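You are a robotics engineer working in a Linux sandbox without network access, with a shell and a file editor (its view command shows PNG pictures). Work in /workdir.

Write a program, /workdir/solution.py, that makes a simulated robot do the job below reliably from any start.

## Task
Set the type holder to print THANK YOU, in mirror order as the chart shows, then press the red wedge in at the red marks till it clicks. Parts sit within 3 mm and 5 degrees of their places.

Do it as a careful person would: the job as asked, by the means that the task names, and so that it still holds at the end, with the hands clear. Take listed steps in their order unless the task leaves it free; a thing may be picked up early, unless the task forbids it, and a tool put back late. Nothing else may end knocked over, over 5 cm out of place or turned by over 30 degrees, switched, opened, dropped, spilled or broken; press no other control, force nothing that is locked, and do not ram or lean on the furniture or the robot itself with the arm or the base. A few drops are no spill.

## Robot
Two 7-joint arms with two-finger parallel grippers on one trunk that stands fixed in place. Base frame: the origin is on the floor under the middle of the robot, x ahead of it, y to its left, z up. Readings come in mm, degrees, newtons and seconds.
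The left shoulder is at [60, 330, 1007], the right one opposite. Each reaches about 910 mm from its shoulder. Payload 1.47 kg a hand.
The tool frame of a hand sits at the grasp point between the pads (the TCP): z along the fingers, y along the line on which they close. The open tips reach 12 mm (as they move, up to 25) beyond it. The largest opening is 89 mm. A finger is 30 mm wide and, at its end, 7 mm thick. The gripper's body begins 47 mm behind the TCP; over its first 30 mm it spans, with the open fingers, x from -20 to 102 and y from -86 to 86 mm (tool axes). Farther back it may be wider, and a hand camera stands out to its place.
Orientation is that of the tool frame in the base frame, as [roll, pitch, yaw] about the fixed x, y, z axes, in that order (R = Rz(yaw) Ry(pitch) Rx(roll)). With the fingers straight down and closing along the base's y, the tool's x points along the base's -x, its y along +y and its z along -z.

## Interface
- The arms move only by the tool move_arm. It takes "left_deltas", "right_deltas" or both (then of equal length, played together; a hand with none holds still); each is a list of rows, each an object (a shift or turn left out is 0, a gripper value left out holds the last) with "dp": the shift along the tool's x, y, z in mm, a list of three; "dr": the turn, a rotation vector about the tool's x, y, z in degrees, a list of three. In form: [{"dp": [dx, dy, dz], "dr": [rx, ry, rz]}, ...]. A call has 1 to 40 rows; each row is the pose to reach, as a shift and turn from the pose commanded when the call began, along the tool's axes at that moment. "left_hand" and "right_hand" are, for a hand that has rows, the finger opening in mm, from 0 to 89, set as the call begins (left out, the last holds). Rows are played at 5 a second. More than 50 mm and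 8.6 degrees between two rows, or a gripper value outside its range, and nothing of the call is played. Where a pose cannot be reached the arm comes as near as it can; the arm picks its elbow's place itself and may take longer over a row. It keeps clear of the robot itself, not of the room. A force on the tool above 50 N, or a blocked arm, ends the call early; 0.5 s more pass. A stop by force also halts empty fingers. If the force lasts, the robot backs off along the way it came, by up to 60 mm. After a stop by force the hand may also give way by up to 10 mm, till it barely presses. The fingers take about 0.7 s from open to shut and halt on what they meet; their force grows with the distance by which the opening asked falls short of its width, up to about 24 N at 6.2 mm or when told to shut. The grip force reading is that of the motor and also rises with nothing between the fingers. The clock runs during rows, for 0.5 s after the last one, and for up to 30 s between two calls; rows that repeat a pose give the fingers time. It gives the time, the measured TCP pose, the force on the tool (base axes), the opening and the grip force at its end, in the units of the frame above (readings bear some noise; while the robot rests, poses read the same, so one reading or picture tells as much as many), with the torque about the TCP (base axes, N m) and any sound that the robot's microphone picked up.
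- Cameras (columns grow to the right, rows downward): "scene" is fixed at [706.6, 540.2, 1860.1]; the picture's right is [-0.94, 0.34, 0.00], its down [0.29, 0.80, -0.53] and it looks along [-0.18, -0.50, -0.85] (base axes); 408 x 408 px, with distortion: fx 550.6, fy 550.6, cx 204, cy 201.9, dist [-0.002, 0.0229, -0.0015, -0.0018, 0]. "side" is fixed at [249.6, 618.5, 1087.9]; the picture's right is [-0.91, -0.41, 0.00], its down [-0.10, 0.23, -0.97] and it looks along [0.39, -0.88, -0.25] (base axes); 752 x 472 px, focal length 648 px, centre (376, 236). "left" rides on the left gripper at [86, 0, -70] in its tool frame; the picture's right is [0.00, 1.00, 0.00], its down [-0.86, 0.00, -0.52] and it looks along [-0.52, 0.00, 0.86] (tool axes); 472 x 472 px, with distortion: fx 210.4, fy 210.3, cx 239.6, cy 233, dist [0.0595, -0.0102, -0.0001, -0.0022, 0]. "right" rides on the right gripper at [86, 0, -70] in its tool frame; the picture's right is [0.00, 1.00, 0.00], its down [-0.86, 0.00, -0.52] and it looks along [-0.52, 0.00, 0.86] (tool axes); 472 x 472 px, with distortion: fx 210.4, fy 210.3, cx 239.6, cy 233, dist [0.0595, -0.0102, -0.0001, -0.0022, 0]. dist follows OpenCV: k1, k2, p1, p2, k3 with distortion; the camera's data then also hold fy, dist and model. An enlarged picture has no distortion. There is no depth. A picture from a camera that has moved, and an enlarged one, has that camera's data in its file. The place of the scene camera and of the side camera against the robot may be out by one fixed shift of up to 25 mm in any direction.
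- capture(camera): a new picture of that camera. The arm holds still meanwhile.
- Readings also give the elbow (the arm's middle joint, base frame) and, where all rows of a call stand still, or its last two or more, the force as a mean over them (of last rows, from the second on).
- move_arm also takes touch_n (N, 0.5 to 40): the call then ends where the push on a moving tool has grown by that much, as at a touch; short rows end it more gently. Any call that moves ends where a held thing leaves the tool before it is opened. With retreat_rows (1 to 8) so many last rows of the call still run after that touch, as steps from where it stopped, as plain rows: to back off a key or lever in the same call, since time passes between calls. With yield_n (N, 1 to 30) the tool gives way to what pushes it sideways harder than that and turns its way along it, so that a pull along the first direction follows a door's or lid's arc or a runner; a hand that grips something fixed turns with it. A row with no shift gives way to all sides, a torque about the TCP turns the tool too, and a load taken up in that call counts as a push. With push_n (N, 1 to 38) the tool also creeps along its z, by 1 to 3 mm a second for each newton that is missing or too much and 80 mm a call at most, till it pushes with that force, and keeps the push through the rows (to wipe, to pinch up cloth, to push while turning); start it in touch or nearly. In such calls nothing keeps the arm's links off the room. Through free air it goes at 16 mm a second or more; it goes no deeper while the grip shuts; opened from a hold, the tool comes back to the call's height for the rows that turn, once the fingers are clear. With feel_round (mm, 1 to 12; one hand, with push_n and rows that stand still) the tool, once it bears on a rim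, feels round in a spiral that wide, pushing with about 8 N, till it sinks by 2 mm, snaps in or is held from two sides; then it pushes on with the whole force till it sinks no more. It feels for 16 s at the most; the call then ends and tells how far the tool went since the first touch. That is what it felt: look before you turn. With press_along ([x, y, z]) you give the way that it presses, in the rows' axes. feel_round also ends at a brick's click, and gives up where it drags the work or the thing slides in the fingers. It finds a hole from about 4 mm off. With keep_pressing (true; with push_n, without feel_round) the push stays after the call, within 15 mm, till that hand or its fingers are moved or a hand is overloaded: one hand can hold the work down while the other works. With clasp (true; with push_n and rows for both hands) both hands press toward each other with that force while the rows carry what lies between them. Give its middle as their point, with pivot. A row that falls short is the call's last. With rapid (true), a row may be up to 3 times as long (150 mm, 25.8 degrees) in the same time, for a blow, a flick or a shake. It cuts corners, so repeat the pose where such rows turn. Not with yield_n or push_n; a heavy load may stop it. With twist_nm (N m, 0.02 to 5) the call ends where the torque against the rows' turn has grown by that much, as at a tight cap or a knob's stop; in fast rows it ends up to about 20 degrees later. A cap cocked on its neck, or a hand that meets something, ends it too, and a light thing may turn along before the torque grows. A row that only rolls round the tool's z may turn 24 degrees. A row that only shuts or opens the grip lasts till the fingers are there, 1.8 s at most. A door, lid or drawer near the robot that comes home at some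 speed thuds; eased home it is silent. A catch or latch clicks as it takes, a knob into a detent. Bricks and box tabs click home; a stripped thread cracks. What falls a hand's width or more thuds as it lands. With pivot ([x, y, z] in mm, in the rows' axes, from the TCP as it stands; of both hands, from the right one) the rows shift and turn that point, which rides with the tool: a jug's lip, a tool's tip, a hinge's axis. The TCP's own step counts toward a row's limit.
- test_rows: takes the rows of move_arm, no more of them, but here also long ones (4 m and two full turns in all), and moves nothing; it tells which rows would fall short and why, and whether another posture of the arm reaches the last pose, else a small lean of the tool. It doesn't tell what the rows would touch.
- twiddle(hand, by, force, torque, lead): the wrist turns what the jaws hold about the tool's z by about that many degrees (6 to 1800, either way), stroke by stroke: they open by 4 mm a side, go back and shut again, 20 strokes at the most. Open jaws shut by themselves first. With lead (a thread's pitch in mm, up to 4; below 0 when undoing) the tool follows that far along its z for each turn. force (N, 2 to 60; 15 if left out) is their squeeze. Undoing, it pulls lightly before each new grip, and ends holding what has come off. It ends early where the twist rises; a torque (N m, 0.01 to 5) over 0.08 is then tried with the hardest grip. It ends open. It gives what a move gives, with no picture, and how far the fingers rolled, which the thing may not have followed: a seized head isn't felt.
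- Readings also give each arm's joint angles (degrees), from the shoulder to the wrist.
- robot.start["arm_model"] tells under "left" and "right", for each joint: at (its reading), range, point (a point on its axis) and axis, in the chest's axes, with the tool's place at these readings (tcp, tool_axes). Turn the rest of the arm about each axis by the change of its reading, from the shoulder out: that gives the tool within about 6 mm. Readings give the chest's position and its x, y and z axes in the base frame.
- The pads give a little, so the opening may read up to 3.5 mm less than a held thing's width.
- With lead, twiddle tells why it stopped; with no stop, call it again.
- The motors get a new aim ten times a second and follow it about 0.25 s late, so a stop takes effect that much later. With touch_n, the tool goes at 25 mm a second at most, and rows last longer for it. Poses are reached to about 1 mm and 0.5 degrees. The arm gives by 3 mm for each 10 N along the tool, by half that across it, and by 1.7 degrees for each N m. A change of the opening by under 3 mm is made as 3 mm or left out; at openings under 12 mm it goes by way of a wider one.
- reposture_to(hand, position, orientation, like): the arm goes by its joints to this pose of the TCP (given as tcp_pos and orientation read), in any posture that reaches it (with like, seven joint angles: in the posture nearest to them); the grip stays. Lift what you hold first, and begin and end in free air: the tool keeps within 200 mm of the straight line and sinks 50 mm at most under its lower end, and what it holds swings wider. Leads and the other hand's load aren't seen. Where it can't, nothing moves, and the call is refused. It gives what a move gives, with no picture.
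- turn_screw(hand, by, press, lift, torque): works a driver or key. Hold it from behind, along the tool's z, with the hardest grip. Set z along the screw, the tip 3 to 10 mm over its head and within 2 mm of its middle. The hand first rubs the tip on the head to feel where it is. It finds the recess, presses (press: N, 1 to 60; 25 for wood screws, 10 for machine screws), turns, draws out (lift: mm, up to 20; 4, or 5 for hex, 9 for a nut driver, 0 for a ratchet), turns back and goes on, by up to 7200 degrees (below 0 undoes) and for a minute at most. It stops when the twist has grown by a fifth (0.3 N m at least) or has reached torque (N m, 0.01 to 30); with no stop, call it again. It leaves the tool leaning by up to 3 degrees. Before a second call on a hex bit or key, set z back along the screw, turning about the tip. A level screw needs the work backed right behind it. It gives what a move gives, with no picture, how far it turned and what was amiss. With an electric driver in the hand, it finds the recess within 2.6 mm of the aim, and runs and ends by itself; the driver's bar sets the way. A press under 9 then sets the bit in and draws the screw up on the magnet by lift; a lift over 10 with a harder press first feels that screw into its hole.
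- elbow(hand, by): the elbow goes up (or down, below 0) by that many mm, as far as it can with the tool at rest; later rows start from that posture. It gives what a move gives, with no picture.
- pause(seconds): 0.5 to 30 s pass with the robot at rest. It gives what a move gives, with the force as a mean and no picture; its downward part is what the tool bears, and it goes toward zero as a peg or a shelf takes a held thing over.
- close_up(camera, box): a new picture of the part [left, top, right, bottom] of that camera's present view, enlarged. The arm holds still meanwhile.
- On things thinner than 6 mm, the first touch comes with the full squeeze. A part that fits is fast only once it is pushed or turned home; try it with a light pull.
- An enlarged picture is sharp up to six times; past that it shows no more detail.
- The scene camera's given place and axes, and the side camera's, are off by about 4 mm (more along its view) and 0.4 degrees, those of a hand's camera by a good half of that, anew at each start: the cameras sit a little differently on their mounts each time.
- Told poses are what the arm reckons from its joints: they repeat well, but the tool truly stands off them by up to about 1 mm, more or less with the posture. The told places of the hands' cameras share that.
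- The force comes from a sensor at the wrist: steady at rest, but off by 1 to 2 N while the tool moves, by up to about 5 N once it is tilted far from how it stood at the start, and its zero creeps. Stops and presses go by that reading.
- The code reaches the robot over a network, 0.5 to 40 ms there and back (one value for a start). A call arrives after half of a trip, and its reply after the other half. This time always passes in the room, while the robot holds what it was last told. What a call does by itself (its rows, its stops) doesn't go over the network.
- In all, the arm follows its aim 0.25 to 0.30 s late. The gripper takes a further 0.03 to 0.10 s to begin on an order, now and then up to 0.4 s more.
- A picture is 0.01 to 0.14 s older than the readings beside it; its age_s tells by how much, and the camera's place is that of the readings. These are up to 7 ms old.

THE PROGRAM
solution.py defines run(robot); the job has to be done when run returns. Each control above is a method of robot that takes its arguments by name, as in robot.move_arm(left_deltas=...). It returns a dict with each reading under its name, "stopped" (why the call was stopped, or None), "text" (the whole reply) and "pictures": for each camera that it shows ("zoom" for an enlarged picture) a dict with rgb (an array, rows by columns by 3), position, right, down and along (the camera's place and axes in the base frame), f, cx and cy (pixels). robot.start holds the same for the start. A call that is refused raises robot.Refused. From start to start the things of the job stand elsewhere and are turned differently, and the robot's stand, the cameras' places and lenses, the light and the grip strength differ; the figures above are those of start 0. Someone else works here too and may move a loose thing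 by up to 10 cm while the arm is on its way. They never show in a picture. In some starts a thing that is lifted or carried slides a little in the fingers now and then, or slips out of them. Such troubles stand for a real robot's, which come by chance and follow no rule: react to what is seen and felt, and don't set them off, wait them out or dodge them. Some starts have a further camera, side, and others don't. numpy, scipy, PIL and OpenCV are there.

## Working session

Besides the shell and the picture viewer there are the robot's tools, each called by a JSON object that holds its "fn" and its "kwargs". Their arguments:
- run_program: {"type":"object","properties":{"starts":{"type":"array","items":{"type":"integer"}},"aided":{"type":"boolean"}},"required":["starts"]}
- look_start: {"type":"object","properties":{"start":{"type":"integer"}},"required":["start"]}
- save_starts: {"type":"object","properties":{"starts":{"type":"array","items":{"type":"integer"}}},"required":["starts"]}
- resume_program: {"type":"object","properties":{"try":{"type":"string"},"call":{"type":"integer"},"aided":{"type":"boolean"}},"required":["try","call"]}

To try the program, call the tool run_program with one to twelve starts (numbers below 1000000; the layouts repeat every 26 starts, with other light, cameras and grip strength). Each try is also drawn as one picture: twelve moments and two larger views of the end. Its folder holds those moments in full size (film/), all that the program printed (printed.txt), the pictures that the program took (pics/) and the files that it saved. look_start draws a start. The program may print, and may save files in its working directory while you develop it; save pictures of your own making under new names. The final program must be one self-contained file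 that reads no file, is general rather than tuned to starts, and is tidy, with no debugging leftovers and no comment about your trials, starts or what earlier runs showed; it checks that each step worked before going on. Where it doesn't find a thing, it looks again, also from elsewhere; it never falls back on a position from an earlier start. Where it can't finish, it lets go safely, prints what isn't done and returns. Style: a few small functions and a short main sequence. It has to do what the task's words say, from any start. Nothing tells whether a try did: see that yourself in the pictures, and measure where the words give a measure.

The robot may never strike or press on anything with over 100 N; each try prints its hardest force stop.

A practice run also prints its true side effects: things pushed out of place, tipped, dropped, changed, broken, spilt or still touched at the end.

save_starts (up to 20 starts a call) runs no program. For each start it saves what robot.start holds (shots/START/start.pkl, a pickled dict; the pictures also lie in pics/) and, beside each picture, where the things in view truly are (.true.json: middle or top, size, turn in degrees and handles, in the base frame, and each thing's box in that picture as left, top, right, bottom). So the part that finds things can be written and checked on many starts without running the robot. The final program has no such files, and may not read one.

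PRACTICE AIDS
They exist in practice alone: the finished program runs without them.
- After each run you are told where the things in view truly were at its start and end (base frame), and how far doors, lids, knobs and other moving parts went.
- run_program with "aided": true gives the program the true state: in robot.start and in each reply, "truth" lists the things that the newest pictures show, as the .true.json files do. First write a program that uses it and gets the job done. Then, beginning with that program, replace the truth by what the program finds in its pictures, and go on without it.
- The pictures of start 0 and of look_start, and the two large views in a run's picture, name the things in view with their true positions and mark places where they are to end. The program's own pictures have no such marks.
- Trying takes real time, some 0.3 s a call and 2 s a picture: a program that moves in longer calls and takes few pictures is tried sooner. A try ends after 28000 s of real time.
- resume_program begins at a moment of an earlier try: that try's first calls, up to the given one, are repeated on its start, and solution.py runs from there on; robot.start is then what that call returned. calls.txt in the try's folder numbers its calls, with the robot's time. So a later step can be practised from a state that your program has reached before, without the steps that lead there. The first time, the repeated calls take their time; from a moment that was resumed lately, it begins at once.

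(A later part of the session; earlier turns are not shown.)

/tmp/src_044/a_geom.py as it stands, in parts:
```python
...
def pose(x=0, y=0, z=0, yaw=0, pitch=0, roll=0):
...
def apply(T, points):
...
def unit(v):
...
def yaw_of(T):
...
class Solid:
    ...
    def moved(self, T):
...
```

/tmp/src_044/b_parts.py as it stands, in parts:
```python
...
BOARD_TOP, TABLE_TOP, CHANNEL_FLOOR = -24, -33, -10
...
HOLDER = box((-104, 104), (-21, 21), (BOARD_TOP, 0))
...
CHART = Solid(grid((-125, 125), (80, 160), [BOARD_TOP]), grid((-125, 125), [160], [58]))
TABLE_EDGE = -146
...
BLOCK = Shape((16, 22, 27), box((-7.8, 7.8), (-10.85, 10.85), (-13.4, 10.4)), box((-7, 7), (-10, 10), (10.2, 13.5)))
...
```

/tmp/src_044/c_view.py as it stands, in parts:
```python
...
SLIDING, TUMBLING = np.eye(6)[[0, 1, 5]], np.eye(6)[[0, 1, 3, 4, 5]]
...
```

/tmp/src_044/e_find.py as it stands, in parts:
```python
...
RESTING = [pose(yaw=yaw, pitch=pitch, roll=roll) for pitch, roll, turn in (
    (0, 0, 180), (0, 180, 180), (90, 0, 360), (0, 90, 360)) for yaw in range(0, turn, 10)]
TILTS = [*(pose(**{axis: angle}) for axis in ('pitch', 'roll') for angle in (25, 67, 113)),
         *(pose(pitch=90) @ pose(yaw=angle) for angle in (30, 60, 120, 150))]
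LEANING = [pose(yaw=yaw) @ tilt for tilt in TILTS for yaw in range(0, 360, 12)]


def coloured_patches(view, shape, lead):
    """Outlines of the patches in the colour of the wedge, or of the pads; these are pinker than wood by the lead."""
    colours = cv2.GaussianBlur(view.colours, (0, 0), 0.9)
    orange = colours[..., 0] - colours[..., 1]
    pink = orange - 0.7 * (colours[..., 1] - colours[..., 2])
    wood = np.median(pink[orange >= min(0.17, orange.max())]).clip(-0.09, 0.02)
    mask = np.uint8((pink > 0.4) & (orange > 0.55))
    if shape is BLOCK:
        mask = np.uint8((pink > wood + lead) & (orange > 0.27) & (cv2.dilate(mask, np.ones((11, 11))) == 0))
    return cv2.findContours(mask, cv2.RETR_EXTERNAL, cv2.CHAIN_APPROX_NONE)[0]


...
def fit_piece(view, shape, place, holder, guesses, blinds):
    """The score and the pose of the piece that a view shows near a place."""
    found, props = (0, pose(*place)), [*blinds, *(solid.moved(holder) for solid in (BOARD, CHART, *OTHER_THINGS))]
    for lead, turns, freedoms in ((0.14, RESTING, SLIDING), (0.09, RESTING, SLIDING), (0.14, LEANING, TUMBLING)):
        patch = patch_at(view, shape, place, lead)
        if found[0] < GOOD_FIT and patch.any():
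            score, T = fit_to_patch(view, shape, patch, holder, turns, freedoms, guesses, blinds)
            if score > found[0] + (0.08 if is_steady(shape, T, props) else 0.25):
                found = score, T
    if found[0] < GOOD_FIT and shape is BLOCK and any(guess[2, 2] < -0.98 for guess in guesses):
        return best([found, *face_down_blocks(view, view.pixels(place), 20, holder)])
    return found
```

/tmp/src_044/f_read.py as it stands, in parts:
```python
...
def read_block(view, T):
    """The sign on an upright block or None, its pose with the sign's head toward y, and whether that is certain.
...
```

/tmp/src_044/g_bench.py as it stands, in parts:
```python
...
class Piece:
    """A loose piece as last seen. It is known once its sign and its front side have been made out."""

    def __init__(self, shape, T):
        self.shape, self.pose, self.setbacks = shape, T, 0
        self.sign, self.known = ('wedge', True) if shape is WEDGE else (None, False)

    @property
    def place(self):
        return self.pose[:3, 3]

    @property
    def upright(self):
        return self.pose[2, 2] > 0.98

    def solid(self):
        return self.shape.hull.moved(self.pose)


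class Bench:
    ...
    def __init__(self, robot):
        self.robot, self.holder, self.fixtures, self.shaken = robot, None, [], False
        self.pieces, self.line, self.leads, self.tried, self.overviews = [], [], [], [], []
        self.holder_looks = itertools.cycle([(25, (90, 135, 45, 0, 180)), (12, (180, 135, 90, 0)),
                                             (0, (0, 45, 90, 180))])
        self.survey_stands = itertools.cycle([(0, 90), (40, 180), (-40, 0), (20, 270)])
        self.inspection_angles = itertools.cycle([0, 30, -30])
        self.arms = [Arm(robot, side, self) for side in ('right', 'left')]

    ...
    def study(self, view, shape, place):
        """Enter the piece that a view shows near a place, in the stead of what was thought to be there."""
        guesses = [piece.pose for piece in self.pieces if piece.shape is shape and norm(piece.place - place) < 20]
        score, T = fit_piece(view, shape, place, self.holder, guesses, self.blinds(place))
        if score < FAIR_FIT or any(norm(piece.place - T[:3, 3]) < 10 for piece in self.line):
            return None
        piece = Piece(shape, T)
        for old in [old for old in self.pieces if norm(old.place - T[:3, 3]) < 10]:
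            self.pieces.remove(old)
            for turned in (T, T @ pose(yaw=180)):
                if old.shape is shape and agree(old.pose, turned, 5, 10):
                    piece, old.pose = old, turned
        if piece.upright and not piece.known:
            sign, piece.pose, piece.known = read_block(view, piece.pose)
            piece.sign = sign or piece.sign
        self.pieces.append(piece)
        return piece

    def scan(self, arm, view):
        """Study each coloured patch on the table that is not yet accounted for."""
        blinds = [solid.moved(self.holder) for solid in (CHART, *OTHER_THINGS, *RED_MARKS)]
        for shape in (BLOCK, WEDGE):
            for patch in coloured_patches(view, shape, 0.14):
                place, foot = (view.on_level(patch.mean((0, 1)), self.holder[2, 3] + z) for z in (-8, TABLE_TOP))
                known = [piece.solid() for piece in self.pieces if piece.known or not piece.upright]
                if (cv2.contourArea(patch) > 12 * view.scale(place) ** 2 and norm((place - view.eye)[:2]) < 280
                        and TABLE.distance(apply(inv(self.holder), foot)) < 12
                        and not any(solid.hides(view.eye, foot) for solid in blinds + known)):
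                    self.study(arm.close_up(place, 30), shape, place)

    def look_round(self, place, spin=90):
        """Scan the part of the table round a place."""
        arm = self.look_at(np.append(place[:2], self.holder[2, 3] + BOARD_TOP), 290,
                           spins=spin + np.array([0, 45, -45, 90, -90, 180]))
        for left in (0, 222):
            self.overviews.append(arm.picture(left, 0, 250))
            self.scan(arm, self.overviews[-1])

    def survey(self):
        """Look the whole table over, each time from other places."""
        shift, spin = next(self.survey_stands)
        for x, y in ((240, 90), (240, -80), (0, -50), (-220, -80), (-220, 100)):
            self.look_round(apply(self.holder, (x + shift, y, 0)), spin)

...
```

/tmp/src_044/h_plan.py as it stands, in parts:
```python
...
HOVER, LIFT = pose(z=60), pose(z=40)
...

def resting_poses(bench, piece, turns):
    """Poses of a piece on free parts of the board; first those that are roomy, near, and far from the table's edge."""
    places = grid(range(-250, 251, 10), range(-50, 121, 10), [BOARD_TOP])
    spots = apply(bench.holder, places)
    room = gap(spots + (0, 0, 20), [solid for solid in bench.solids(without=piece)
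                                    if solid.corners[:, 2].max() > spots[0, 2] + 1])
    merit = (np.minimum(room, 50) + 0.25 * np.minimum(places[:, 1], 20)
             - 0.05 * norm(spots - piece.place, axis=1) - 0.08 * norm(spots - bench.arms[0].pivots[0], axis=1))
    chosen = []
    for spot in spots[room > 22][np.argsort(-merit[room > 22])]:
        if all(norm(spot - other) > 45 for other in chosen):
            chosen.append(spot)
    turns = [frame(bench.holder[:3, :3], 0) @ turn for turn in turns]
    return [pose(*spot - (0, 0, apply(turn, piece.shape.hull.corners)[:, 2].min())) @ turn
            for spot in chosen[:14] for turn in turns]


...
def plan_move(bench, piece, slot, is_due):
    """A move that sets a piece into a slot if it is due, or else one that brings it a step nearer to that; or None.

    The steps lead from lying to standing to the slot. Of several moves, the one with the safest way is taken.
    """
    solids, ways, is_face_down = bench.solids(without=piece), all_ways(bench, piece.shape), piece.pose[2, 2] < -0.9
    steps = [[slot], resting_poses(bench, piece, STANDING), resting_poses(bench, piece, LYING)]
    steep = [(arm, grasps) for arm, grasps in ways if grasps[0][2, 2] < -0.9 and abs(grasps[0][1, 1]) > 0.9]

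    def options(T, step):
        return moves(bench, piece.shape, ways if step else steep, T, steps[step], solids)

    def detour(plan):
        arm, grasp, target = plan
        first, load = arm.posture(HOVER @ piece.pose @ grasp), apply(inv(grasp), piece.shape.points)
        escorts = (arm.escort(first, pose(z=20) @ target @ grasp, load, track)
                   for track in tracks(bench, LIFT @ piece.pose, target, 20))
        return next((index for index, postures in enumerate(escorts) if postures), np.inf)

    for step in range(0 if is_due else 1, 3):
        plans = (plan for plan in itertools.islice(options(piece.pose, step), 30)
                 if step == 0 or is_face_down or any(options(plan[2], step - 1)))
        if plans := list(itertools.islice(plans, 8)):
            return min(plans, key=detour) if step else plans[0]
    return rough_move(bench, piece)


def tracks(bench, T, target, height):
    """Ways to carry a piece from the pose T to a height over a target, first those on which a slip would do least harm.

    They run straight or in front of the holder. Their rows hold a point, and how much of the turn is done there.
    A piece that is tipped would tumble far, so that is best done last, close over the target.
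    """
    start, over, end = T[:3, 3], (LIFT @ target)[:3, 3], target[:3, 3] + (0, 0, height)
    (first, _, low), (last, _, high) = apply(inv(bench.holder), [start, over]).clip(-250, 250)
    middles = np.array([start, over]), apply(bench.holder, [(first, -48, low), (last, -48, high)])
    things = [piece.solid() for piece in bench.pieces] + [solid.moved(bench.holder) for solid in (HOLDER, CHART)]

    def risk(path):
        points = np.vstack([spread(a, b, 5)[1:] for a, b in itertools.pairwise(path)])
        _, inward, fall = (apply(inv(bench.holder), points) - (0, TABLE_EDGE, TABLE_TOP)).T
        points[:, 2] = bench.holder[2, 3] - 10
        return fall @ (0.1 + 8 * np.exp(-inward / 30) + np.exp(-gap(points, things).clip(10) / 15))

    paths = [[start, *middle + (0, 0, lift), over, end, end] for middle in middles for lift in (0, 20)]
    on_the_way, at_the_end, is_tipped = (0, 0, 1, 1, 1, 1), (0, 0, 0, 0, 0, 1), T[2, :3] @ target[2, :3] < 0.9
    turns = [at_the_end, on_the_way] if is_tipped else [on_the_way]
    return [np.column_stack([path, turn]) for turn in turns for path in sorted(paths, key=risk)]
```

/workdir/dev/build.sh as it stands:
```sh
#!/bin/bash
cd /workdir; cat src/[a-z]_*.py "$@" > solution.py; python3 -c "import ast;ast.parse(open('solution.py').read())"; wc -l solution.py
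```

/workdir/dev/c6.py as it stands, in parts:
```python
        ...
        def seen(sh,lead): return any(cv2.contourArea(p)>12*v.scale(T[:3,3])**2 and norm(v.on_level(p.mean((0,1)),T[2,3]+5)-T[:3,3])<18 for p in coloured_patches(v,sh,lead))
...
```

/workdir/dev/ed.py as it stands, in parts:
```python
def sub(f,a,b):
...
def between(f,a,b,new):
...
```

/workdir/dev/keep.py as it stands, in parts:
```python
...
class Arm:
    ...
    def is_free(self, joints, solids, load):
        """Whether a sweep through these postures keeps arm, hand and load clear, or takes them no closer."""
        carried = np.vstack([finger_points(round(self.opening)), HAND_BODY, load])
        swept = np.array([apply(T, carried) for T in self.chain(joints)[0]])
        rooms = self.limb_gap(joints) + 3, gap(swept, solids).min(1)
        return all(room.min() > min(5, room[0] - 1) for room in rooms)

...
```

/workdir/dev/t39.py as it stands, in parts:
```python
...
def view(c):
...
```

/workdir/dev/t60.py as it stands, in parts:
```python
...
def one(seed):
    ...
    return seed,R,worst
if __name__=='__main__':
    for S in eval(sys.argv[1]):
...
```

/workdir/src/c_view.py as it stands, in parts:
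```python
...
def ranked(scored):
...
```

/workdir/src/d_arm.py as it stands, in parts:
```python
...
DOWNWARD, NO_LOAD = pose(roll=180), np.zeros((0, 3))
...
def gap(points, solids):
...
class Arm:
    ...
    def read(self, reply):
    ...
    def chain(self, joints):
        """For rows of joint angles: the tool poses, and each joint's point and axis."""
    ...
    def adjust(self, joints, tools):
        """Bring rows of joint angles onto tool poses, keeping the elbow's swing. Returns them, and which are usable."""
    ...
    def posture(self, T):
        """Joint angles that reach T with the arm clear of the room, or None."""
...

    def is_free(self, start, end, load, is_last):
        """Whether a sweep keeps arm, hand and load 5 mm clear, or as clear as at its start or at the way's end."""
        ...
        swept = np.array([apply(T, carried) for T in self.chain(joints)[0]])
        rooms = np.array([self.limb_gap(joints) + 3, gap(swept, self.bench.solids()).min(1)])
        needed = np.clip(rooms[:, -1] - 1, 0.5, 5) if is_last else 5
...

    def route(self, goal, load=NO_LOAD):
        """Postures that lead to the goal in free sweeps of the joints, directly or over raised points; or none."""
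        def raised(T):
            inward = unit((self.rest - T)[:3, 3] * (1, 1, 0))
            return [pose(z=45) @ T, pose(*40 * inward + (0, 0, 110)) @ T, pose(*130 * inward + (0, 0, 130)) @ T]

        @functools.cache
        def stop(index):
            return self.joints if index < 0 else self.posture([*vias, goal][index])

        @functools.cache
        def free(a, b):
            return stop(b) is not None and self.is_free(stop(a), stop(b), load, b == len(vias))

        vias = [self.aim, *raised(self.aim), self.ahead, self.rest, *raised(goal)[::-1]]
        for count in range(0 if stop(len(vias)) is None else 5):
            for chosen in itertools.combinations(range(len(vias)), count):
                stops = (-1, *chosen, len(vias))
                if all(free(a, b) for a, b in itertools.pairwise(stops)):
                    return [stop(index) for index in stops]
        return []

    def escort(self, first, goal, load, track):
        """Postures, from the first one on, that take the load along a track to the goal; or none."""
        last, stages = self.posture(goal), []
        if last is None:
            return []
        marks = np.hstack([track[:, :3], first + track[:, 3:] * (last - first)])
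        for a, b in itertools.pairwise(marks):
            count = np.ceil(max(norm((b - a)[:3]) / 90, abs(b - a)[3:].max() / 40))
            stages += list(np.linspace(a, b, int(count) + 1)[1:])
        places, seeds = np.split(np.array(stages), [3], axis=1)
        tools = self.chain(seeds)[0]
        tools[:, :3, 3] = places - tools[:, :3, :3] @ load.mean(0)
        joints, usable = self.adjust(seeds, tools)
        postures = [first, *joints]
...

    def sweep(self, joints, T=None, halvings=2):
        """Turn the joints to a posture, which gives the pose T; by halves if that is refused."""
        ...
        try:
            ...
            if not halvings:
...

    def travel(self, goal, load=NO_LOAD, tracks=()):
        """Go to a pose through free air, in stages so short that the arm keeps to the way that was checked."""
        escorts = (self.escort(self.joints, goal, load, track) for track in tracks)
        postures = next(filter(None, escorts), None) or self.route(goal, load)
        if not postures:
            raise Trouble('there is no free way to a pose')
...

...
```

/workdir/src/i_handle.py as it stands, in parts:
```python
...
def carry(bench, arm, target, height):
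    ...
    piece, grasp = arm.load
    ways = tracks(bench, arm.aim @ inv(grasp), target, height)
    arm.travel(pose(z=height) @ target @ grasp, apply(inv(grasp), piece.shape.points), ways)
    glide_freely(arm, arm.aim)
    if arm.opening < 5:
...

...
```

```bash
cd /workdir; export OMP_NUM_THREADS=1
SRC=/tmp/src_044 nohup python3 dev/t60.py "[range(26),range(1000,1040)]" > /tmp/t60_old.txt 2>&1 &
sleep 20
python3 - <<'E'
exec(open('/workdir/dev/ed.py').read())
between('src/d_arm.py','''    def route(self, goal''','''    def sweep(self''','''    def route(self, goal, load=NO_LOAD):
        """Postures that lead to the goal in free sweeps of the joints, directly or over raised points; or none."""
        def raised(T):
            inward = unit((self.rest - T)[:3, 3] * (1, 1, 0))
            return [pose(z=45) @ T, pose(*40 * inward + (0, 0, 110)) @ T, pose(*130 * inward + (0, 0, 130)) @ T]

        @functools.cache
        def stop(index):
            return self.joints if index < 0 else self.posture([*vias, goal][index])

        @functools.cache
        def free(a, b):
            return stop(b) is not None and self.is_free(stop(a), stop(b), load, b == len(vias))

        vias = [self.aim, *raised(self.aim), self.ahead, self.rest, *raised(goal)[::-1]]
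        for count in range(0 if stop(len(vias)) is None else 5):
            for chosen in itertools.combinations(range(len(vias)), count):
                stops = (-1, *chosen, len(vias))
                if all(free(a, b) for a, b in itertools.pairwise(stops)):
                    return [stop(index) for index in stops]
        return []

    def escort(self, first, last, load, track):
        """Postures that take the load along a track, from a first posture to a last one; or none."""
        marks, stages = np.hstack([track[:, :3], first + track[:, 3:] * (last - first)]), []
        for a, b in itertools.pairwise(marks):
            count = np.ceil(max(norm((b - a)[:3]) / 90, abs(b - a)[3:].max() / 40))
            stages += list(np.linspace(a, b, int(count) + 1)[1:])
        places, seeds = np.split(np.array(stages), [3], axis=1)
        tools = self.chain(seeds)[0]
        tools[:, :3, 3] = places - tools[:, :3, :3] @ load.mean(0)
        joints, usable = self.adjust(seeds, tools)
        return [first, *joints] if usable.all() else []

''')
sub('src/d_arm.py','''    def travel(self, goal, load=NO_LOAD, tracks=()):
        """Go to a pose through free air, in stages so short that the arm keeps to the way that was checked."""
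        escorts = (self.escort(self.joints, goal, load, track) for track in tracks)
        postures = next(filter(None, escorts), None) or self.route(goal, load)
''','''    def travel(self, goal, load=NO_LOAD, postures=()):
        """Go to a pose through free air, in stages so short that the arm keeps to the way that was checked."""
        postures = postures or self.route(goal, load)
''')
sub('src/h_plan.py','''    def detour(plan):
        arm, grasp, target = plan
        first, load = arm.posture(HOVER @ piece.pose @ grasp), apply(inv(grasp), piece.shape.points)
        escorts = (arm.escort(first, pose(z=20) @ target @ grasp, load, track)
                   for track in tracks(bench, LIFT @ piece.pose, target, 20))
        return next((index for index, postures in enumerate(escorts) if postures), np.inf)
''','''    def risk(plan):
        arm, grasp, target = plan
        return safest_way(bench, arm, arm.posture(HOVER @ piece.pose @ grasp), piece.shape, grasp, target, 20)[0]
''')
sub('src/h_plan.py','key=detour','key=risk')
between('src/h_plan.py','def tracks(',None,'''def tracks(bench, start, target, height):
    """Ways for a piece from a point to a height over a target: straight, or at first away from the table's edge.

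    Their rows hold a point and how much of the piece's turn is done there; it is turned on the way or at the end.
    """
    over, end = (LIFT @ target)[:3, 3], target[:3, 3] + (0, 0, height)
    (first, _, low), (last, _, high) = apply(inv(bench.holder), [start, over]).clip(-250, 250)
    entry, front = apply(bench.holder, [(first, -48, low), (last, -48, high)])
    return [np.column_stack([[start, *np.add(middle, (0, 0, lift)), over, end, end], turn])
            for middle in ((start, over), ((start + over) / 2, over), (entry, over), (entry, front)) for lift in (0, 20)
            for turn in ((0, 0, 1, 1, 1, 1), (0, 0, 0, 0, 0, 1))]


def hazard(bench, poses):
    """What a slip may do at these poses of a piece: it tumbles the farther, the higher and the more tilted it is."""
    places, is_tilted = poses[:, :3, 3], abs(poses[:, 2, :3]).max(1) < 0.98
    _, inward, fall = (apply(inv(bench.holder), places) - (0, TABLE_EDGE, TABLE_TOP)).T
    tumble = fall * np.where(is_tilted, 0.8, 0.3)
    things = [piece.solid() for piece in bench.pieces] + [solid.moved(bench.holder) for solid in (HOLDER, CHART)]
    room = gap(places * (1, 1, 0) + (0, 0, bench.holder[2, 3] - 10), things)
    return np.sum(tumble * (0.01 + np.exp(-inward / tumble) + 0.1 * np.exp(-room.clip(10) / tumble)))


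def safest_way(bench, arm, first, shape, grasp, target, height):
    """The hazard and the postures of the best free way to carry a piece, from a first posture to over a target."""
    load, last = apply(inv(grasp), shape.points), arm.posture(pose(z=height) @ target @ grasp)
    start = (arm.chain(first[None])[0][0] @ inv(grasp))[:3, 3]
    ways = [] if last is None else [arm.escort(first, last, load, track) for track in tracks(bench, start, target, height)]
    scored = [(hazard(bench, arm.chain(np.linspace(way[:-1], way[1:], 4).reshape(-1, 7))[0] @ inv(grasp)), way)
              for way in ways if way]
    return next(((risk, way) for risk, way in reversed(ranked(scored))
                 if all(arm.is_free(a, b, load, b is way[-1]) for a, b in itertools.pairwise(way))), (np.inf, []))
''')
sub('src/i_handle.py','''    ways = tracks(bench, arm.aim @ inv(grasp), target, height)
    arm.travel(pose(z=height) @ target @ grasp, apply(inv(grasp), piece.shape.points), ways)
''','''    _, way = safest_way(bench, arm, arm.joints, piece.shape, grasp, target, height)
    arm.travel(pose(z=height) @ target @ grasp, apply(inv(grasp), piece.shape.points), way)
''')
# repeated surveys
sub('src/g_bench.py','''    """A loose piece as last seen. It is known once its sign and its front side have been made out."""

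    def __init__(self, shape, T):
        self.shape, self.pose, self.setbacks = shape, T, 0
''','''    """A loose piece as last seen. It is known once its sign and its front side have been made out.

    A doubted piece is studied and read afresh when it next comes into view.
    """

    def __init__(self, shape, T):
        self.shape, self.pose, self.setbacks, self.doubted = shape, T, 0, False
''')
sub('src/g_bench.py','''itertools.cycle([(0, 90), (40, 180), (-40, 0), (20, 270)])''','''itertools.cycle([(0, 90, CLEAR), (40, 180, CLEAR), (-40, 0, FAINT), (20, 270, FAINT)])''')
sub('src/g_bench.py','''        if piece.upright and not piece.known:
            sign, piece.pose, piece.known = read_block(view, piece.pose)
            piece.sign = sign or piece.sign
        self.pieces.append(piece)
''','''        if shape is BLOCK and piece.upright and (piece.doubted or not piece.known):
            sign, piece.pose, piece.known = read_block(view, piece.pose)
            piece.sign = sign or piece.sign
        piece.doubted = False
        self.pieces.append(piece)
''')
sub('src/g_bench.py','def scan(self, arm, view):','def scan(self, arm, view, lead=CLEAR):')
sub('src/g_bench.py','coloured_patches(view, shape, 0.14)','coloured_patches(view, shape, lead)')
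sub('src/g_bench.py','''                known = [piece.solid() for piece in self.pieces if piece.known or not piece.upright]
''','''                known = [piece.solid() for piece in self.pieces
                         if not piece.doubted and (piece.known or not piece.upright)]
''')
sub('src/g_bench.py','def look_round(self, place, spin=90):','def look_round(self, place, spin=90, lead=CLEAR):')
sub('src/g_bench.py','self.scan(arm, self.overviews[-1])','self.scan(arm, self.overviews[-1], lead)')
sub('src/g_bench.py','''        """Look the whole table over, each time from other places."""
        shift, spin = next(self.survey_stands)
''','''        """Look the whole table over, each time from other places, and take nothing there for granted."""
        shift, spin, lead = next(self.survey_stands)
        for piece in self.pieces:
            piece.doubted = piece not in self.line
''')
sub('src/g_bench.py','(x + shift, y, 0)), spin)','(x + shift, y, 0)), spin, lead)')
sub('src/e_find.py','((0.14, RESTING, SLIDING), (0.09, RESTING, SLIDING), (0.14, LEANING, TUMBLING))','((CLEAR, RESTING, SLIDING), (FAINT, RESTING, SLIDING), (CLEAR, LEANING, TUMBLING))')
sub('src/e_find.py','''LEANING = [pose(yaw=yaw) @ tilt for tilt in TILTS for yaw in range(0, 360, 12)]
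''','''LEANING = [pose(yaw=yaw) @ tilt for tilt in TILTS for yaw in range(0, 360, 12)]
CLEAR, FAINT = 0.14, 0.09  # by how much a printing pad looks pinker than wood
''')
E
awk 'length>120{print FILENAME": "FNR}' src/*.py; sleep 500; cat /tmp/t60_old.txt
```

```text
src/h_plan.py: 164
```

```bash
cd /workdir; python3 - <<'E'
exec(open('/workdir/dev/ed.py').read())
sub('src/h_plan.py','''    start = (arm.chain(first[None])[0][0] @ inv(grasp))[:3, 3]
    ways = [] if last is None else [arm.escort(first, last, load, track) for track in tracks(bench, start, target, height)]
''','''    if last is None:
        return np.inf, []
    start = (arm.chain(first[None])[0][0] @ inv(grasp))[:3, 3]
    ways = [arm.escort(first, last, load, track) for track in tracks(bench, start, target, height)]
''')
E
sleep 570; cat /tmp/t60_old.txt
```

```text
(no output)
```

```bash
sleep 560; cat /tmp/t60_old.txt; pgrep -f t60.py | wc -l
```

```text
{'flat': 0.046, 'tilt': 0.235, 'secs': 115.836, 'moves': 17.423, 'near': 37.101, 'routes': 0.038, 'fail': 0.0, 'cpu': 121.959}
   [(16, '1.86', 'fl [-102. -107.]->l[-160.  -50.]R'), (2, '0.55', 'K [-117. -105.]->l[-150.  -50.]'), (25, '0.31', 'K [-169. -103.]->l[-200.   20.]'), (4, '0.21', 'K [-240.   79.]->r[160.  20.]')]
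3
```

```bash
cd /workdir; export OMP_NUM_THREADS=1; while pgrep -f t60.py >/dev/null; do sleep 5; done; cat /tmp/t60_old.txt; cp -r src /tmp/src_a; SRC=/tmp/src_a nohup python3 dev/t60.py "[range(26),range(1000,1040)]" > /tmp/t60_a.txt 2>&1 &
```

```text
{'flat': 0.046, 'tilt': 0.235, 'secs': 115.836, 'moves': 17.423, 'near': 37.101, 'routes': 0.038, 'fail': 0.0, 'cpu': 121.959}
   [(16, '1.86', 'fl [-102. -107.]->l[-160.  -50.]R'), (2, '0.55', 'K [-117. -105.]->l[-150.  -50.]'), (25, '0.31', 'K [-169. -103.]->l[-200.   20.]'), (4, '0.21', 'K [-240.   79.]->r[160.  20.]')]
{'flat': 0.002, 'tilt': 0.147, 'secs': 22.342, 'moves': 2.575, 'near': 5.317, 'routes': 0.05, 'fail': 0.0, 'cpu': 28.116}
   [(1002, '2.07', 'O [160.  20.]->r[160.  20.]R'), (1027, '0.41', 'O [ -36. -115.]->r[160.  20.]'), (1032, '0.37', 'N [ 58. -38.]->r[150.  20.]'), (1010, '0.26', 'T [-209.  -65.]->r[160.  20.]')]
```

```bash
cd /workdir; export OMP_NUM_THREADS=1; bash dev/build.sh dev/x_log.py; python3 dev/smoke.py
```

```text
1429 solution.py
smoke ok
```

{"fn": "run_program", "kwargs": {"starts": [104050]}}

```text
start 104050: the program ran to its end; ended at 957 s after 647 calls; force stops 0; side effects: none; picture: runs/046_start104050/film.png
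truly, at the start (base frame, mm): flower block middle [526.0, -124.0, 753.0], turned 54.0 degrees; letter u block middle [571.0, -24.0, 762.0], turned 12.0 degrees; letter o block middle [519.0, -337.0, 753.0], turned 123.0 degrees; letter y block middle [533.0, 41.0, 753.0], turned 149.0 degrees; heart block middle [537.0, -250.0, 753.0], turned 37.0 degrees; letter k block middle [692.0, 162.0, 762.0], turned 172.0 degrees; letter n block middle [755.0, -261.0, 762.0], turned -165.0 degrees; letter a block middle [523.0, 175.0, 753.0], turned -99.0 degrees; letter h block middle [700.0, -429.0, 753.0], turned 94.0 degrees; letter t block middle [755.0, 59.0, 762.0], turned 125.0 degrees; flower block middle [530.0, -290.0, 753.0], turned 89.0 degrees; red wedge middle [610.0, -333.0, 755.0], turned 127.0 degrees; cream washer middle [542.0, 260.0, 758.0], turned -90.0 degrees; letter e block middle [646.0, 147.0, 762.0], turned -90.0 degrees; letter s block middle [646.0, 51.0, 762.0], turned -90.0 degrees; cream washer middle [542.0, 320.0, 758.0], turned -90.0 degrees
truly, at the end (base frame, mm): flower block middle [631.0, -18.0, 776.0], turned -90.0 degrees; letter u block middle [631.0, -34.0, 776.0], turned -90.0 degrees; letter o block middle [631.0, -50.0, 776.0], turned -90.0 degrees; letter y block middle [631.0, -66.0, 776.0], turned -90.0 degrees; heart block middle [631.0, -82.0, 776.0], turned -90.0 degrees; letter k block middle [631.0, -98.0, 776.0], turned -90.0 degrees; letter n block middle [631.0, -114.0, 776.0], turned -90.0 degrees; letter a block middle [631.0, -130.0, 776.0], turned -90.0 degrees; letter h block middle [631.0, -145.0, 776.0], turned -90.0 degrees; letter t block middle [631.0, -161.0, 776.0], turned -90.0 degrees; flower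 block middle [631.0, -177.0, 776.0], turned -90.0 degrees; red wedge middle [631.0, -193.0, 775.0], turned 90.0 degrees; spacer strip middle [528.0, 449.0, 758.0], turned -90.0 degrees; cream washer middle [542.0, 320.0, 758.0], turned -90.0 degrees; cream washer middle [542.0, 260.0, 758.0], turned -90.0 degrees; spacer strip middle [572.0, 449.0, 758.0], turned -90.0 degrees
The line is set and the wedge has clicked.
```

```bash
cd /workdir; export OMP_NUM_THREADS=1; L=runs/046_start104050/log.txt; grep -E "SURVEY|!!|>>|NOPLAN" $L | cut -c1-400; grep -c "fit B" $L; grep -E "fit [BW] 0.[5-9]" $L | head -24 | cut -c1-60 | paste - -; sleep 500; cat /tmp/t60_a.txt
```

```text
SURVEY [('heart', True, [144, -94]), ('N', True, [156, 125]), ('wedge', True, [228, -21]), ('H', False, [324, 69]), ('flower', True, [186, -100]), ('flower', True, [20, -106]), ('U', True, [-80, -61]), ('S', True, [-156, 15]), ('O', True, [232, -112]), ('A', True, [-280, -109]), ('E', True, [-253, 15]), ('K', True, [-268, 61]), ('R', True, [-157, 70]), ('T', True, [-165, 124])]
63
23  fit B 0.85 [144.2 -94.1 -19.6] y127.4 t0.0	24  fit B 0.65 [155.8 124.6 -10.6] y105.1 t0.0
25  fit W 0.68 [227.9 -20.7 -18. ] y48.3 t90.0	27  fit B 0.76 [324.3  69.4 -19.6] y-176.3 t0.0
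28  fit B 0.9 [324.4  69.3 -19.6] y-174.9 t0.0	36  fit B 0.68 [ 232.9 -111.1  -19.6] y-146.3 t0.0
37  fit B 0.82 [ 233.  -111.   -19.6] y-146.2 t0.0	38  fit B 0.63 [ 185.6 -100.3  -19.6] y179.1 t0.0
46  fit B 0.72 [  19.7 -105.6  -19.6] y144.9 t0.0	49  fit B 0.65 [-80.5 -60.6 -10.6] y101.9 t0.0
50  fit B 0.66 [-155.8   14.5  -10.6] y179.7 t0.0	53  fit B 0.97 [ 232.  -111.7  -19.6] y-147.1 t0.0
57  fit B 0.65 [-279.7 -108.9  -19.6] y170.8 t0.0	69  fit B 0.81 [-252.8   14.7  -10.6] y179.8 t0.0
70  fit B 0.78 [-267.8   60.7  -10.6] y-98.0 t0.0	72  fit B 0.78 [-156.7   70.   -10.6] y179.5 t0.0
73  fit B 0.78 [-164.8  124.1  -10.6] y-145.3 t0.0	83  fit B 0.76 [  20.5 -105.2  -19.6] y145.2 t0.0
122  fit B 0.87 [-80.6 -59.4 -10.6] y103.1 t0.0	124  fit B 0.69 [-145.2  -97.1  -19.6] y-121.0 t0.0
154  fit B 0.89 [ 232.1 -110.   -19.6] y-147.1 t0.0	185  fit B 0.84 [-145.5  -97.8  -19.6] y-120.8 t0.0
217  fit B 0.76 [145.3 -92.8 -19.6] y127.4 t0.0	254  fit B 0.85 [-269.9   61.8  -10.6] y-96.9 t0.0
```

```bash
sleep 575; cat /tmp/t60_a.txt
```

```text
(no output)
```

```bash
for i in $(seq 115); do pgrep -f t60.py >/dev/null || break; sleep 5; done; cat /tmp/t60_a.txt
```

```text
{'flat': 0.044, 'tilt': 0.102, 'secs': 115.494, 'moves': 17.423, 'near': 35.062, 'routes': 0.0, 'fail': 0.0, 'cpu': 139.423}
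   [(2, '0.33', 'K [-117. -105.]->l[210. -40.]'), (16, '0.26', 'fl [-102. -107.]->l[-160.  -50.]'), (25, '0.17', 'K [-169. -103.]->l[-210.  -50.]'), (10, '0.15', 'fl [  92. -100.]->r[200.  20.]')]
```

```bash
for i in $(seq 115); do pgrep -f t60.py >/dev/null || break; sleep 5; done; cat /tmp/t60_a.txt; cd /workdir; cat dev/sum.py
```

```text
{'flat': 0.044, 'tilt': 0.102, 'secs': 115.494, 'moves': 17.423, 'near': 35.062, 'routes': 0.0, 'fail': 0.0, 'cpu': 139.423}
   [(2, '0.33', 'K [-117. -105.]->l[210. -40.]'), (16, '0.26', 'fl [-102. -107.]->l[-160.  -50.]'), (25, '0.17', 'K [-169. -103.]->l[-210.  -50.]'), (10, '0.15', 'fl [  92. -100.]->r[200.  20.]')]
{'flat': 0.003, 'tilt': 0.125, 'secs': 23.564, 'moves': 2.575, 'near': 5.45, 'routes': 0.05, 'fail': 0.0, 'cpu': 33.761}
   [(1002, '2.07', 'O [160.  20.]->r[160.  20.]R'), (1032, '0.37', 'N [ 58. -38.]->r[150.  20.]'), (1039, '0.29', 'U [-229.   84.]->l[-240.  -50.]'), (1013, '0.28', 'T [-69. -68.]->r[160.  20.]')]
# sum.py RUNPREFIX : digest of the logs
import sys,glob,re,collections
for d in sorted(glob.glob('/workdir/runs/'+sys.argv[1]+'*'),key=lambda d:(d[:17],int(d.split('start')[1]))):
    try: L=open(d+'/log.txt').read().split('\n')
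    except OSError: continue
    s=int(d.split('start')[1]); n=sum(' SET ' in l for l in L); t=[l.split()[-1] for l in L if 'PRESSED' in l]
    print(f"== {d[14:]} L{s%26} set {n} plans {sum(' PLAN ' in l for l in L)} surveys {sum(l.startswith('SURVEY') for l in L)} pressed {t} calF {sum(l.startswith('cal') and 'False' in l for l in L)}")
    ev=[l[:110] for l in L if '!! work_on' in l or 'NOPLAN' in l or 'Error' in l or 'trying again' in l or '!! set_piece' in l]
    ev+=[l.split()[0]+' '+l[l.index('HEARD'):] for l in L if 'HEARD' in l and 'snap' not in l]
    for l in ev[:int(sys.argv[2]) if len(sys.argv)>2 else 8]: print('    ',l.replace('!! work_on ',''))
```

```bash
cd /workdir; export OMP_NUM_THREADS=1; cat > dev/t61.py <<'E'
src=open('/workdir/dev/t60.py').read(); exec(src[:src.index("if __name__")])
_sw=safest_way
def safest_way(b,a,first,sh,g,T,h):
    r=_sw(b,a,first,sh,g,T,h); H=inv(b.holder); A=H@T; S=H@a.chain(first[None])[0][0]@inv(g); last=a.posture(pose(z=h)@T@g)
    print(sys._getframe(1).f_code.co_name[:4],a.side[0],S[:3,3].round(),S[2,:3].round(),'->',A[:2,3].round(),round(yaw_of(A)),A[2,:3].round(),first.round().astype(int),None if last is None else last.round().astype(int),round(r[0],1),len(r[1])); return r
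print(one(int(sys.argv[1])))
E
python3 dev/t61.py 1002 | tr -s ' ' | cut -c1-170
```

```text
risk r [ 97. -48. 50.] [-0. 0. -1.] -> [160. 20.] 0 [-1. 0. 0.] [ 22 17 -20 124 62 43 65] [ 26 56 0 70 -48 87 133] 59.7 6
risk r [ 97. -48. 50.] [-0. -0. -1.] -> [160. 20.] 0 [ 0. -1. 0.] [ 17 12 0 132 -72 22 -77] [ 12 37 0 136 13 -49 -2] inf 0
risk r [ 97. -48. 50.] [-0. 0. -1.] -> [160. 20.] 45 [-1. 0. 0.] [ 31 25 -40 125 89 67 -138] [ 14 28 0 114 -61 34 -70] 124.6 6
risk r [ 97. -48. 50.] [ 0. 0. -1.] -> [160. 20.] 45 [ 0. -1. 0.] [ 25 13 0 135 -108 38 -37] [ 20 28 -20 117 78 32 -108] 28.3 9
risk r [ 97. -48. 50.] [-0. 0. -1.] -> [160. 20.] 90 [-1. 0. 0.] [ 22 17 -20 124 63 43 65] [ 12 37 0 136 13 -49 -2] 79.4 6
risk r [ 97. -48. 50.] [ 0. 0. -1.] -> [160. 20.] 90 [ 0. -1. 0.] [ 25 13 0 135 -108 38 -37] [ 23 47 -40 91 66 76 -132] 88.0 8
risk r [ 97. -48. 50.] [-0. 0. -1.] -> [160. 20.] 135 [-1. 0. 0.] [ 31 25 -40 125 89 67 -138] [ 20 28 -20 117 78 32 71] 207.9 8
risk r [ 97. -48. 50.] [ 0. 0. -1.] -> [160. 20.] 135 [ 0. -1. 0.] [ 25 13 0 135 -108 38 -37] [ 10 71 -40 43 55 107 -151] inf 0
carr r [ 97. -48. 30.] [ 0. 0. -1.] -> [160. 20.] 45 [ 0. -1. 0.] [ 25 17 0 135 -111 39 -34] [ 20 28 -20 117 78 32 -108] 24.5 9
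risk r [160. 20. 47.] [-0. -1. 0.] -> [160. 20.] 0 [-1. 0. 0.] [ 15 23 0 115 -56 37 -76] [ 12 37 0 137 13 -49 -2] inf 0
risk r [160. 20. 47.] [-0. -1. 0.] -> [160. 20.] 45 [-1. 0. 0.] [ 22 26 0 117 -83 49 133] [ 20 28 -20 118 79 32 71] inf 0
risk r [160. 20. 47.] [ 0. -1. 0.] -> [160. 20.] 90 [ 0. -1. 0.] [ 6 31 0 95 0 53 -39] [ 6 35 0 97 0 48 -84] inf 0
risk r [160. 20. 47.] [ 0. -1. 0.] -> [160. 20.] 135 [ 0. -1. 0.] [ 6 31 0 95 0 53 -39] [ 6 35 0 97 0 48 -129] inf 0
risk r [160. 20. 47.] [ 0. -1. -0.] -> [160. 20.] 180 [ 0. -1. 0.] [ 6 31 0 95 0 53 141] [ 6 35 0 97 0 48 6] inf 0
risk r [160. 20. 47.] [ 0. -1. 0.] -> [160. 20.] -135 [ 0. -1. 0.] [ 6 31 0 95 0 53 -39] [ 6 35 0 97 0 48 141] inf 0
risk r [160. 20. 47.] [-0. -1. 0.] -> [160. 20.] -90 [-1. 0. 0.] [ 15 23 0 115 -56 37 -75] [ 26 56 0 70 -48 87 133] inf 0
risk r [160. 20. 47.] [ 0. -1. 0.] -> [160. 20.] -90 [ 0. -1. 0.] [ 6 31 0 95 0 53 -39] [ 6 35 0 97 0 48 96] inf 0
carr r [160. 20. 27.] [-0. -1. -0.] -> [160. 20.] 0 [-1. 0. 0.] [ 15 25 0 114 -58 36 -73] [ 12 37 0 137 13 -49 -2] inf 0
risk r [160. 20. 44.] [-1. -0. 0.] -> [160. 20.] 0 [0. 0. 1.] [ 23 43 -40 91 63 78 51] [ 26 57 0 69 -48 87 133] 116.5 7
risk r [160. 20. 44.] [-1. -0. 0.] -> [160. 20.] 45 [0. 0. 1.] [ 23 43 -40 91 63 78 51] [ 22 31 0 115 -87 49 138] 89.5 7
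risk r [160. 20. 44.] [-1. -0. 0.] -> [160. 20.] 90 [0. 0. 1.] [ 23 43 -40 91 63 78 51] [ 12 37 0 138 13 -49 -2] 113.7 7
risk r [160. 20. 44.] [-1. -0. 0.] -> [200. 50.] 0 [0. 0. 1.] [ 23 43 -40 91 63 78 51] [ 22 60 0 65 -50 86 130] 116.0 8
risk r [160. 20. 44.] [-1. -0. 0.] -> [200. 50.] 45 [0. 0. 1.] [ 23 43 -40 91 63 78 51] [ 16 33 0 112 -90 46 136] 79.1 6
risk r [160. 20. 44.] [-1. -0. 0.] -> [200. 50.] 90 [0. 0. 1.] [ 23 43 -40 91 63 78 51] [ 21 40 -20 133 -4 -46 16] 142.3 6
risk r [160. 20. 44.] [-1. -0. 0.] -> [250. 40.] 0 [0. 0. 1.] [ 23 43 -40 91 63 78 51] [ 17 53 0 76 -53 80 131] 73.3 6
risk r [160. 20. 44.] [-1. -0. 0.] -> [250. 40.] 45 [0. 0. 1.] [ 23 43 -40 91 63 78 51] [ 10 31 0 116 -97 42 139] 77.7 6
carr r [160. 20. 24.] [-1. 0. 0.] -> [250. 40.] 0 [0. 0. 1.] [ 23 45 -40 91 64 77 49] [ 17 53 0 76 -53 80 131] 44.9 6
carr r [250. 40. 29.] [0. 0. 1.] -> [-54. 0.] 0 [0. 0. 1.] [ 27 43 -40 89 31 59 -111] [ 25 39 0 83 0 58 -65] 16.2 5
(1002, {'flat': np.float64(0.004102407498632787), 'tilt': np.float64(2.1312479598182423), 'secs': np.float64(35.980245945312916), 'moves': 4, 'near': np.float64(7.0696594
```

```bash
cd /workdir; export OMP_NUM_THREADS=1; python3 - <<'E'
exec(open('/workdir/dev/ed.py').read())
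sub('src/d_arm.py','def is_free(self, start, end, load, is_last):','def is_free(self, start, end, load, solids, is_last):')
sub('src/d_arm.py','gap(swept, self.bench.solids()).min(1)','gap(swept, solids).min(1)')
sub('src/d_arm.py','self.is_free(stop(a), stop(b), load, b == len(vias))','self.is_free(stop(a), stop(b), load, self.bench.solids(), b == len(vias))')
sub('src/h_plan.py','''def resting_poses(bench''','''def elbow_room(bench, places, solids):
    """How far places lie, seen from above, from the solids that stand higher than the board."""
    level = bench.holder[2, 3] + BOARD_TOP
    tall = [solid for solid in solids if solid.corners[:, 2].max() > level + 1]
    return gap(places * (1, 1, 0) + (0, 0, level + 20), tall)


def resting_poses(bench'''.replace('elbow_room','free_space'))
sub('src/h_plan.py','''    room = gap(spots + (0, 0, 20), [solid for solid in bench.solids(without=piece)
                                    if solid.corners[:, 2].max() > spots[0, 2] + 1])
''','''    room = free_space(bench, spots, bench.solids(without=piece))
''')
sub('src/h_plan.py','''arm.posture(HOVER @ piece.pose @ grasp), piece.shape, grasp, target, 20)[0]''','''arm.posture(HOVER @ piece.pose @ grasp), piece, grasp, target, 20)[0]''')
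sub('src/h_plan.py','itertools.islice(plans, 8)','itertools.islice(plans, 12 if step else 1)')
between('src/h_plan.py','def hazard(',None,'''def hazard(bench, poses, solids):
    """What a slip may do at these poses of a piece: it tumbles the farther, the higher and the more tilted it is."""
    places, is_tilted = poses[:, :3, 3], abs(poses[:, 2, :3]).max(1) < 0.98
    _, inward, fall = (apply(inv(bench.holder), places) - (0, TABLE_EDGE, TABLE_TOP)).T
    tumble, room = fall.clip(10) * np.where(is_tilted, 0.8, 0.3), free_space(bench, places, solids).clip(10)
    return np.sum(tumble * (0.01 + np.exp(-inward.clip(0) / tumble) + 0.1 * np.exp(-room / tumble)))


def safest_way(bench, arm, first, piece, grasp, target, height):
    """The hazard and the postures of the best free way to carry a piece, from a first posture to over a target."""
    def poses(joints):
        return arm.chain(np.reshape(joints, (-1, 7)))[0] @ inv(grasp)

    load, solids = apply(inv(grasp), piece.shape.points), bench.solids(without=piece)
    last = arm.posture(pose(z=height) @ target @ grasp)
    ways = [arm.escort(first, last, load, track) for track in tracks(bench, poses(first)[0, :3, 3], target, height)
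            if last is not None]
    scored = [(hazard(bench, poses(np.linspace(way[:-1], way[1:], 4)), solids), way) for way in ways if way]
    return next(((risk, way) for risk, way in reversed(ranked(scored))
                 if all(arm.is_free(a, b, load, solids, b is way[-1]) for a, b in itertools.pairwise(way))), (np.inf, []))
''')
sub('src/i_handle.py','arm.joints, piece.shape, grasp, target, height)','arm.joints, piece, grasp, target, height)')
sub('src/h_plan.py','''    return next(((risk, way) for risk, way in reversed(ranked(scored))
                 if all(arm.is_free(a, b, load, solids, b is way[-1]) for a, b in itertools.pairwise(way))), (np.inf, []))
''','''    for risk, way in reversed(ranked(scored)):
        if all(arm.is_free(a, b, load, solids, b is way[-1]) for a, b in itertools.pairwise(way)):
            return risk, way
    return np.inf, []
''')
E
awk 'length>120{print FILENAME": "FNR}' src/*.py; python3 dev/t61.py 1002 | tr -s ' ' | cut -c1-170 | grep -v ^risk; rm -r /tmp/src_a;  cp -r src /tmp/src_a; SRC=/tmp/src_a nohup python3 dev/t60.py "[range(26),range(1000,1040)]" > /tmp/t60_a.txt 2>&1 &
cd /workdir; bash dev/build.sh dev/x_log.py; python3 dev/smoke.py
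```

```text
carr r [ 97. -48. 30.] [ 0. 0. -1.] -> [160. 20.] -45 [ 0. -1. 0.] [ 25 17 0 135 -111 39 -34] [ 14 28 0 113 -61 34 110] 21.7 8
carr r [160. 20. 27.] [-0. -1. 0.] -> [170. -30.] -45 [0. 0. 1.] [ 4 65 -20 43 38 103 34] [ 23 25 0 126 -89 49 143] 27.1 7
carr r [170. -30. 29.] [-0. 0. 1.] -> [-54. 0.] 0 [0. 0. 1.] [ 24 24 -20 111 11 46 -47] [ 25 39 0 83 0 58 -65] 15.3 4
(1002, {'flat': np.float64(0.00035328023064218296), 'tilt': np.float64(0.06449801465408697), 'secs': np.float64(22.0898738125337), 'moves': 3, 'near': np.float64(3.798592
1436 solution.py
smoke ok
```

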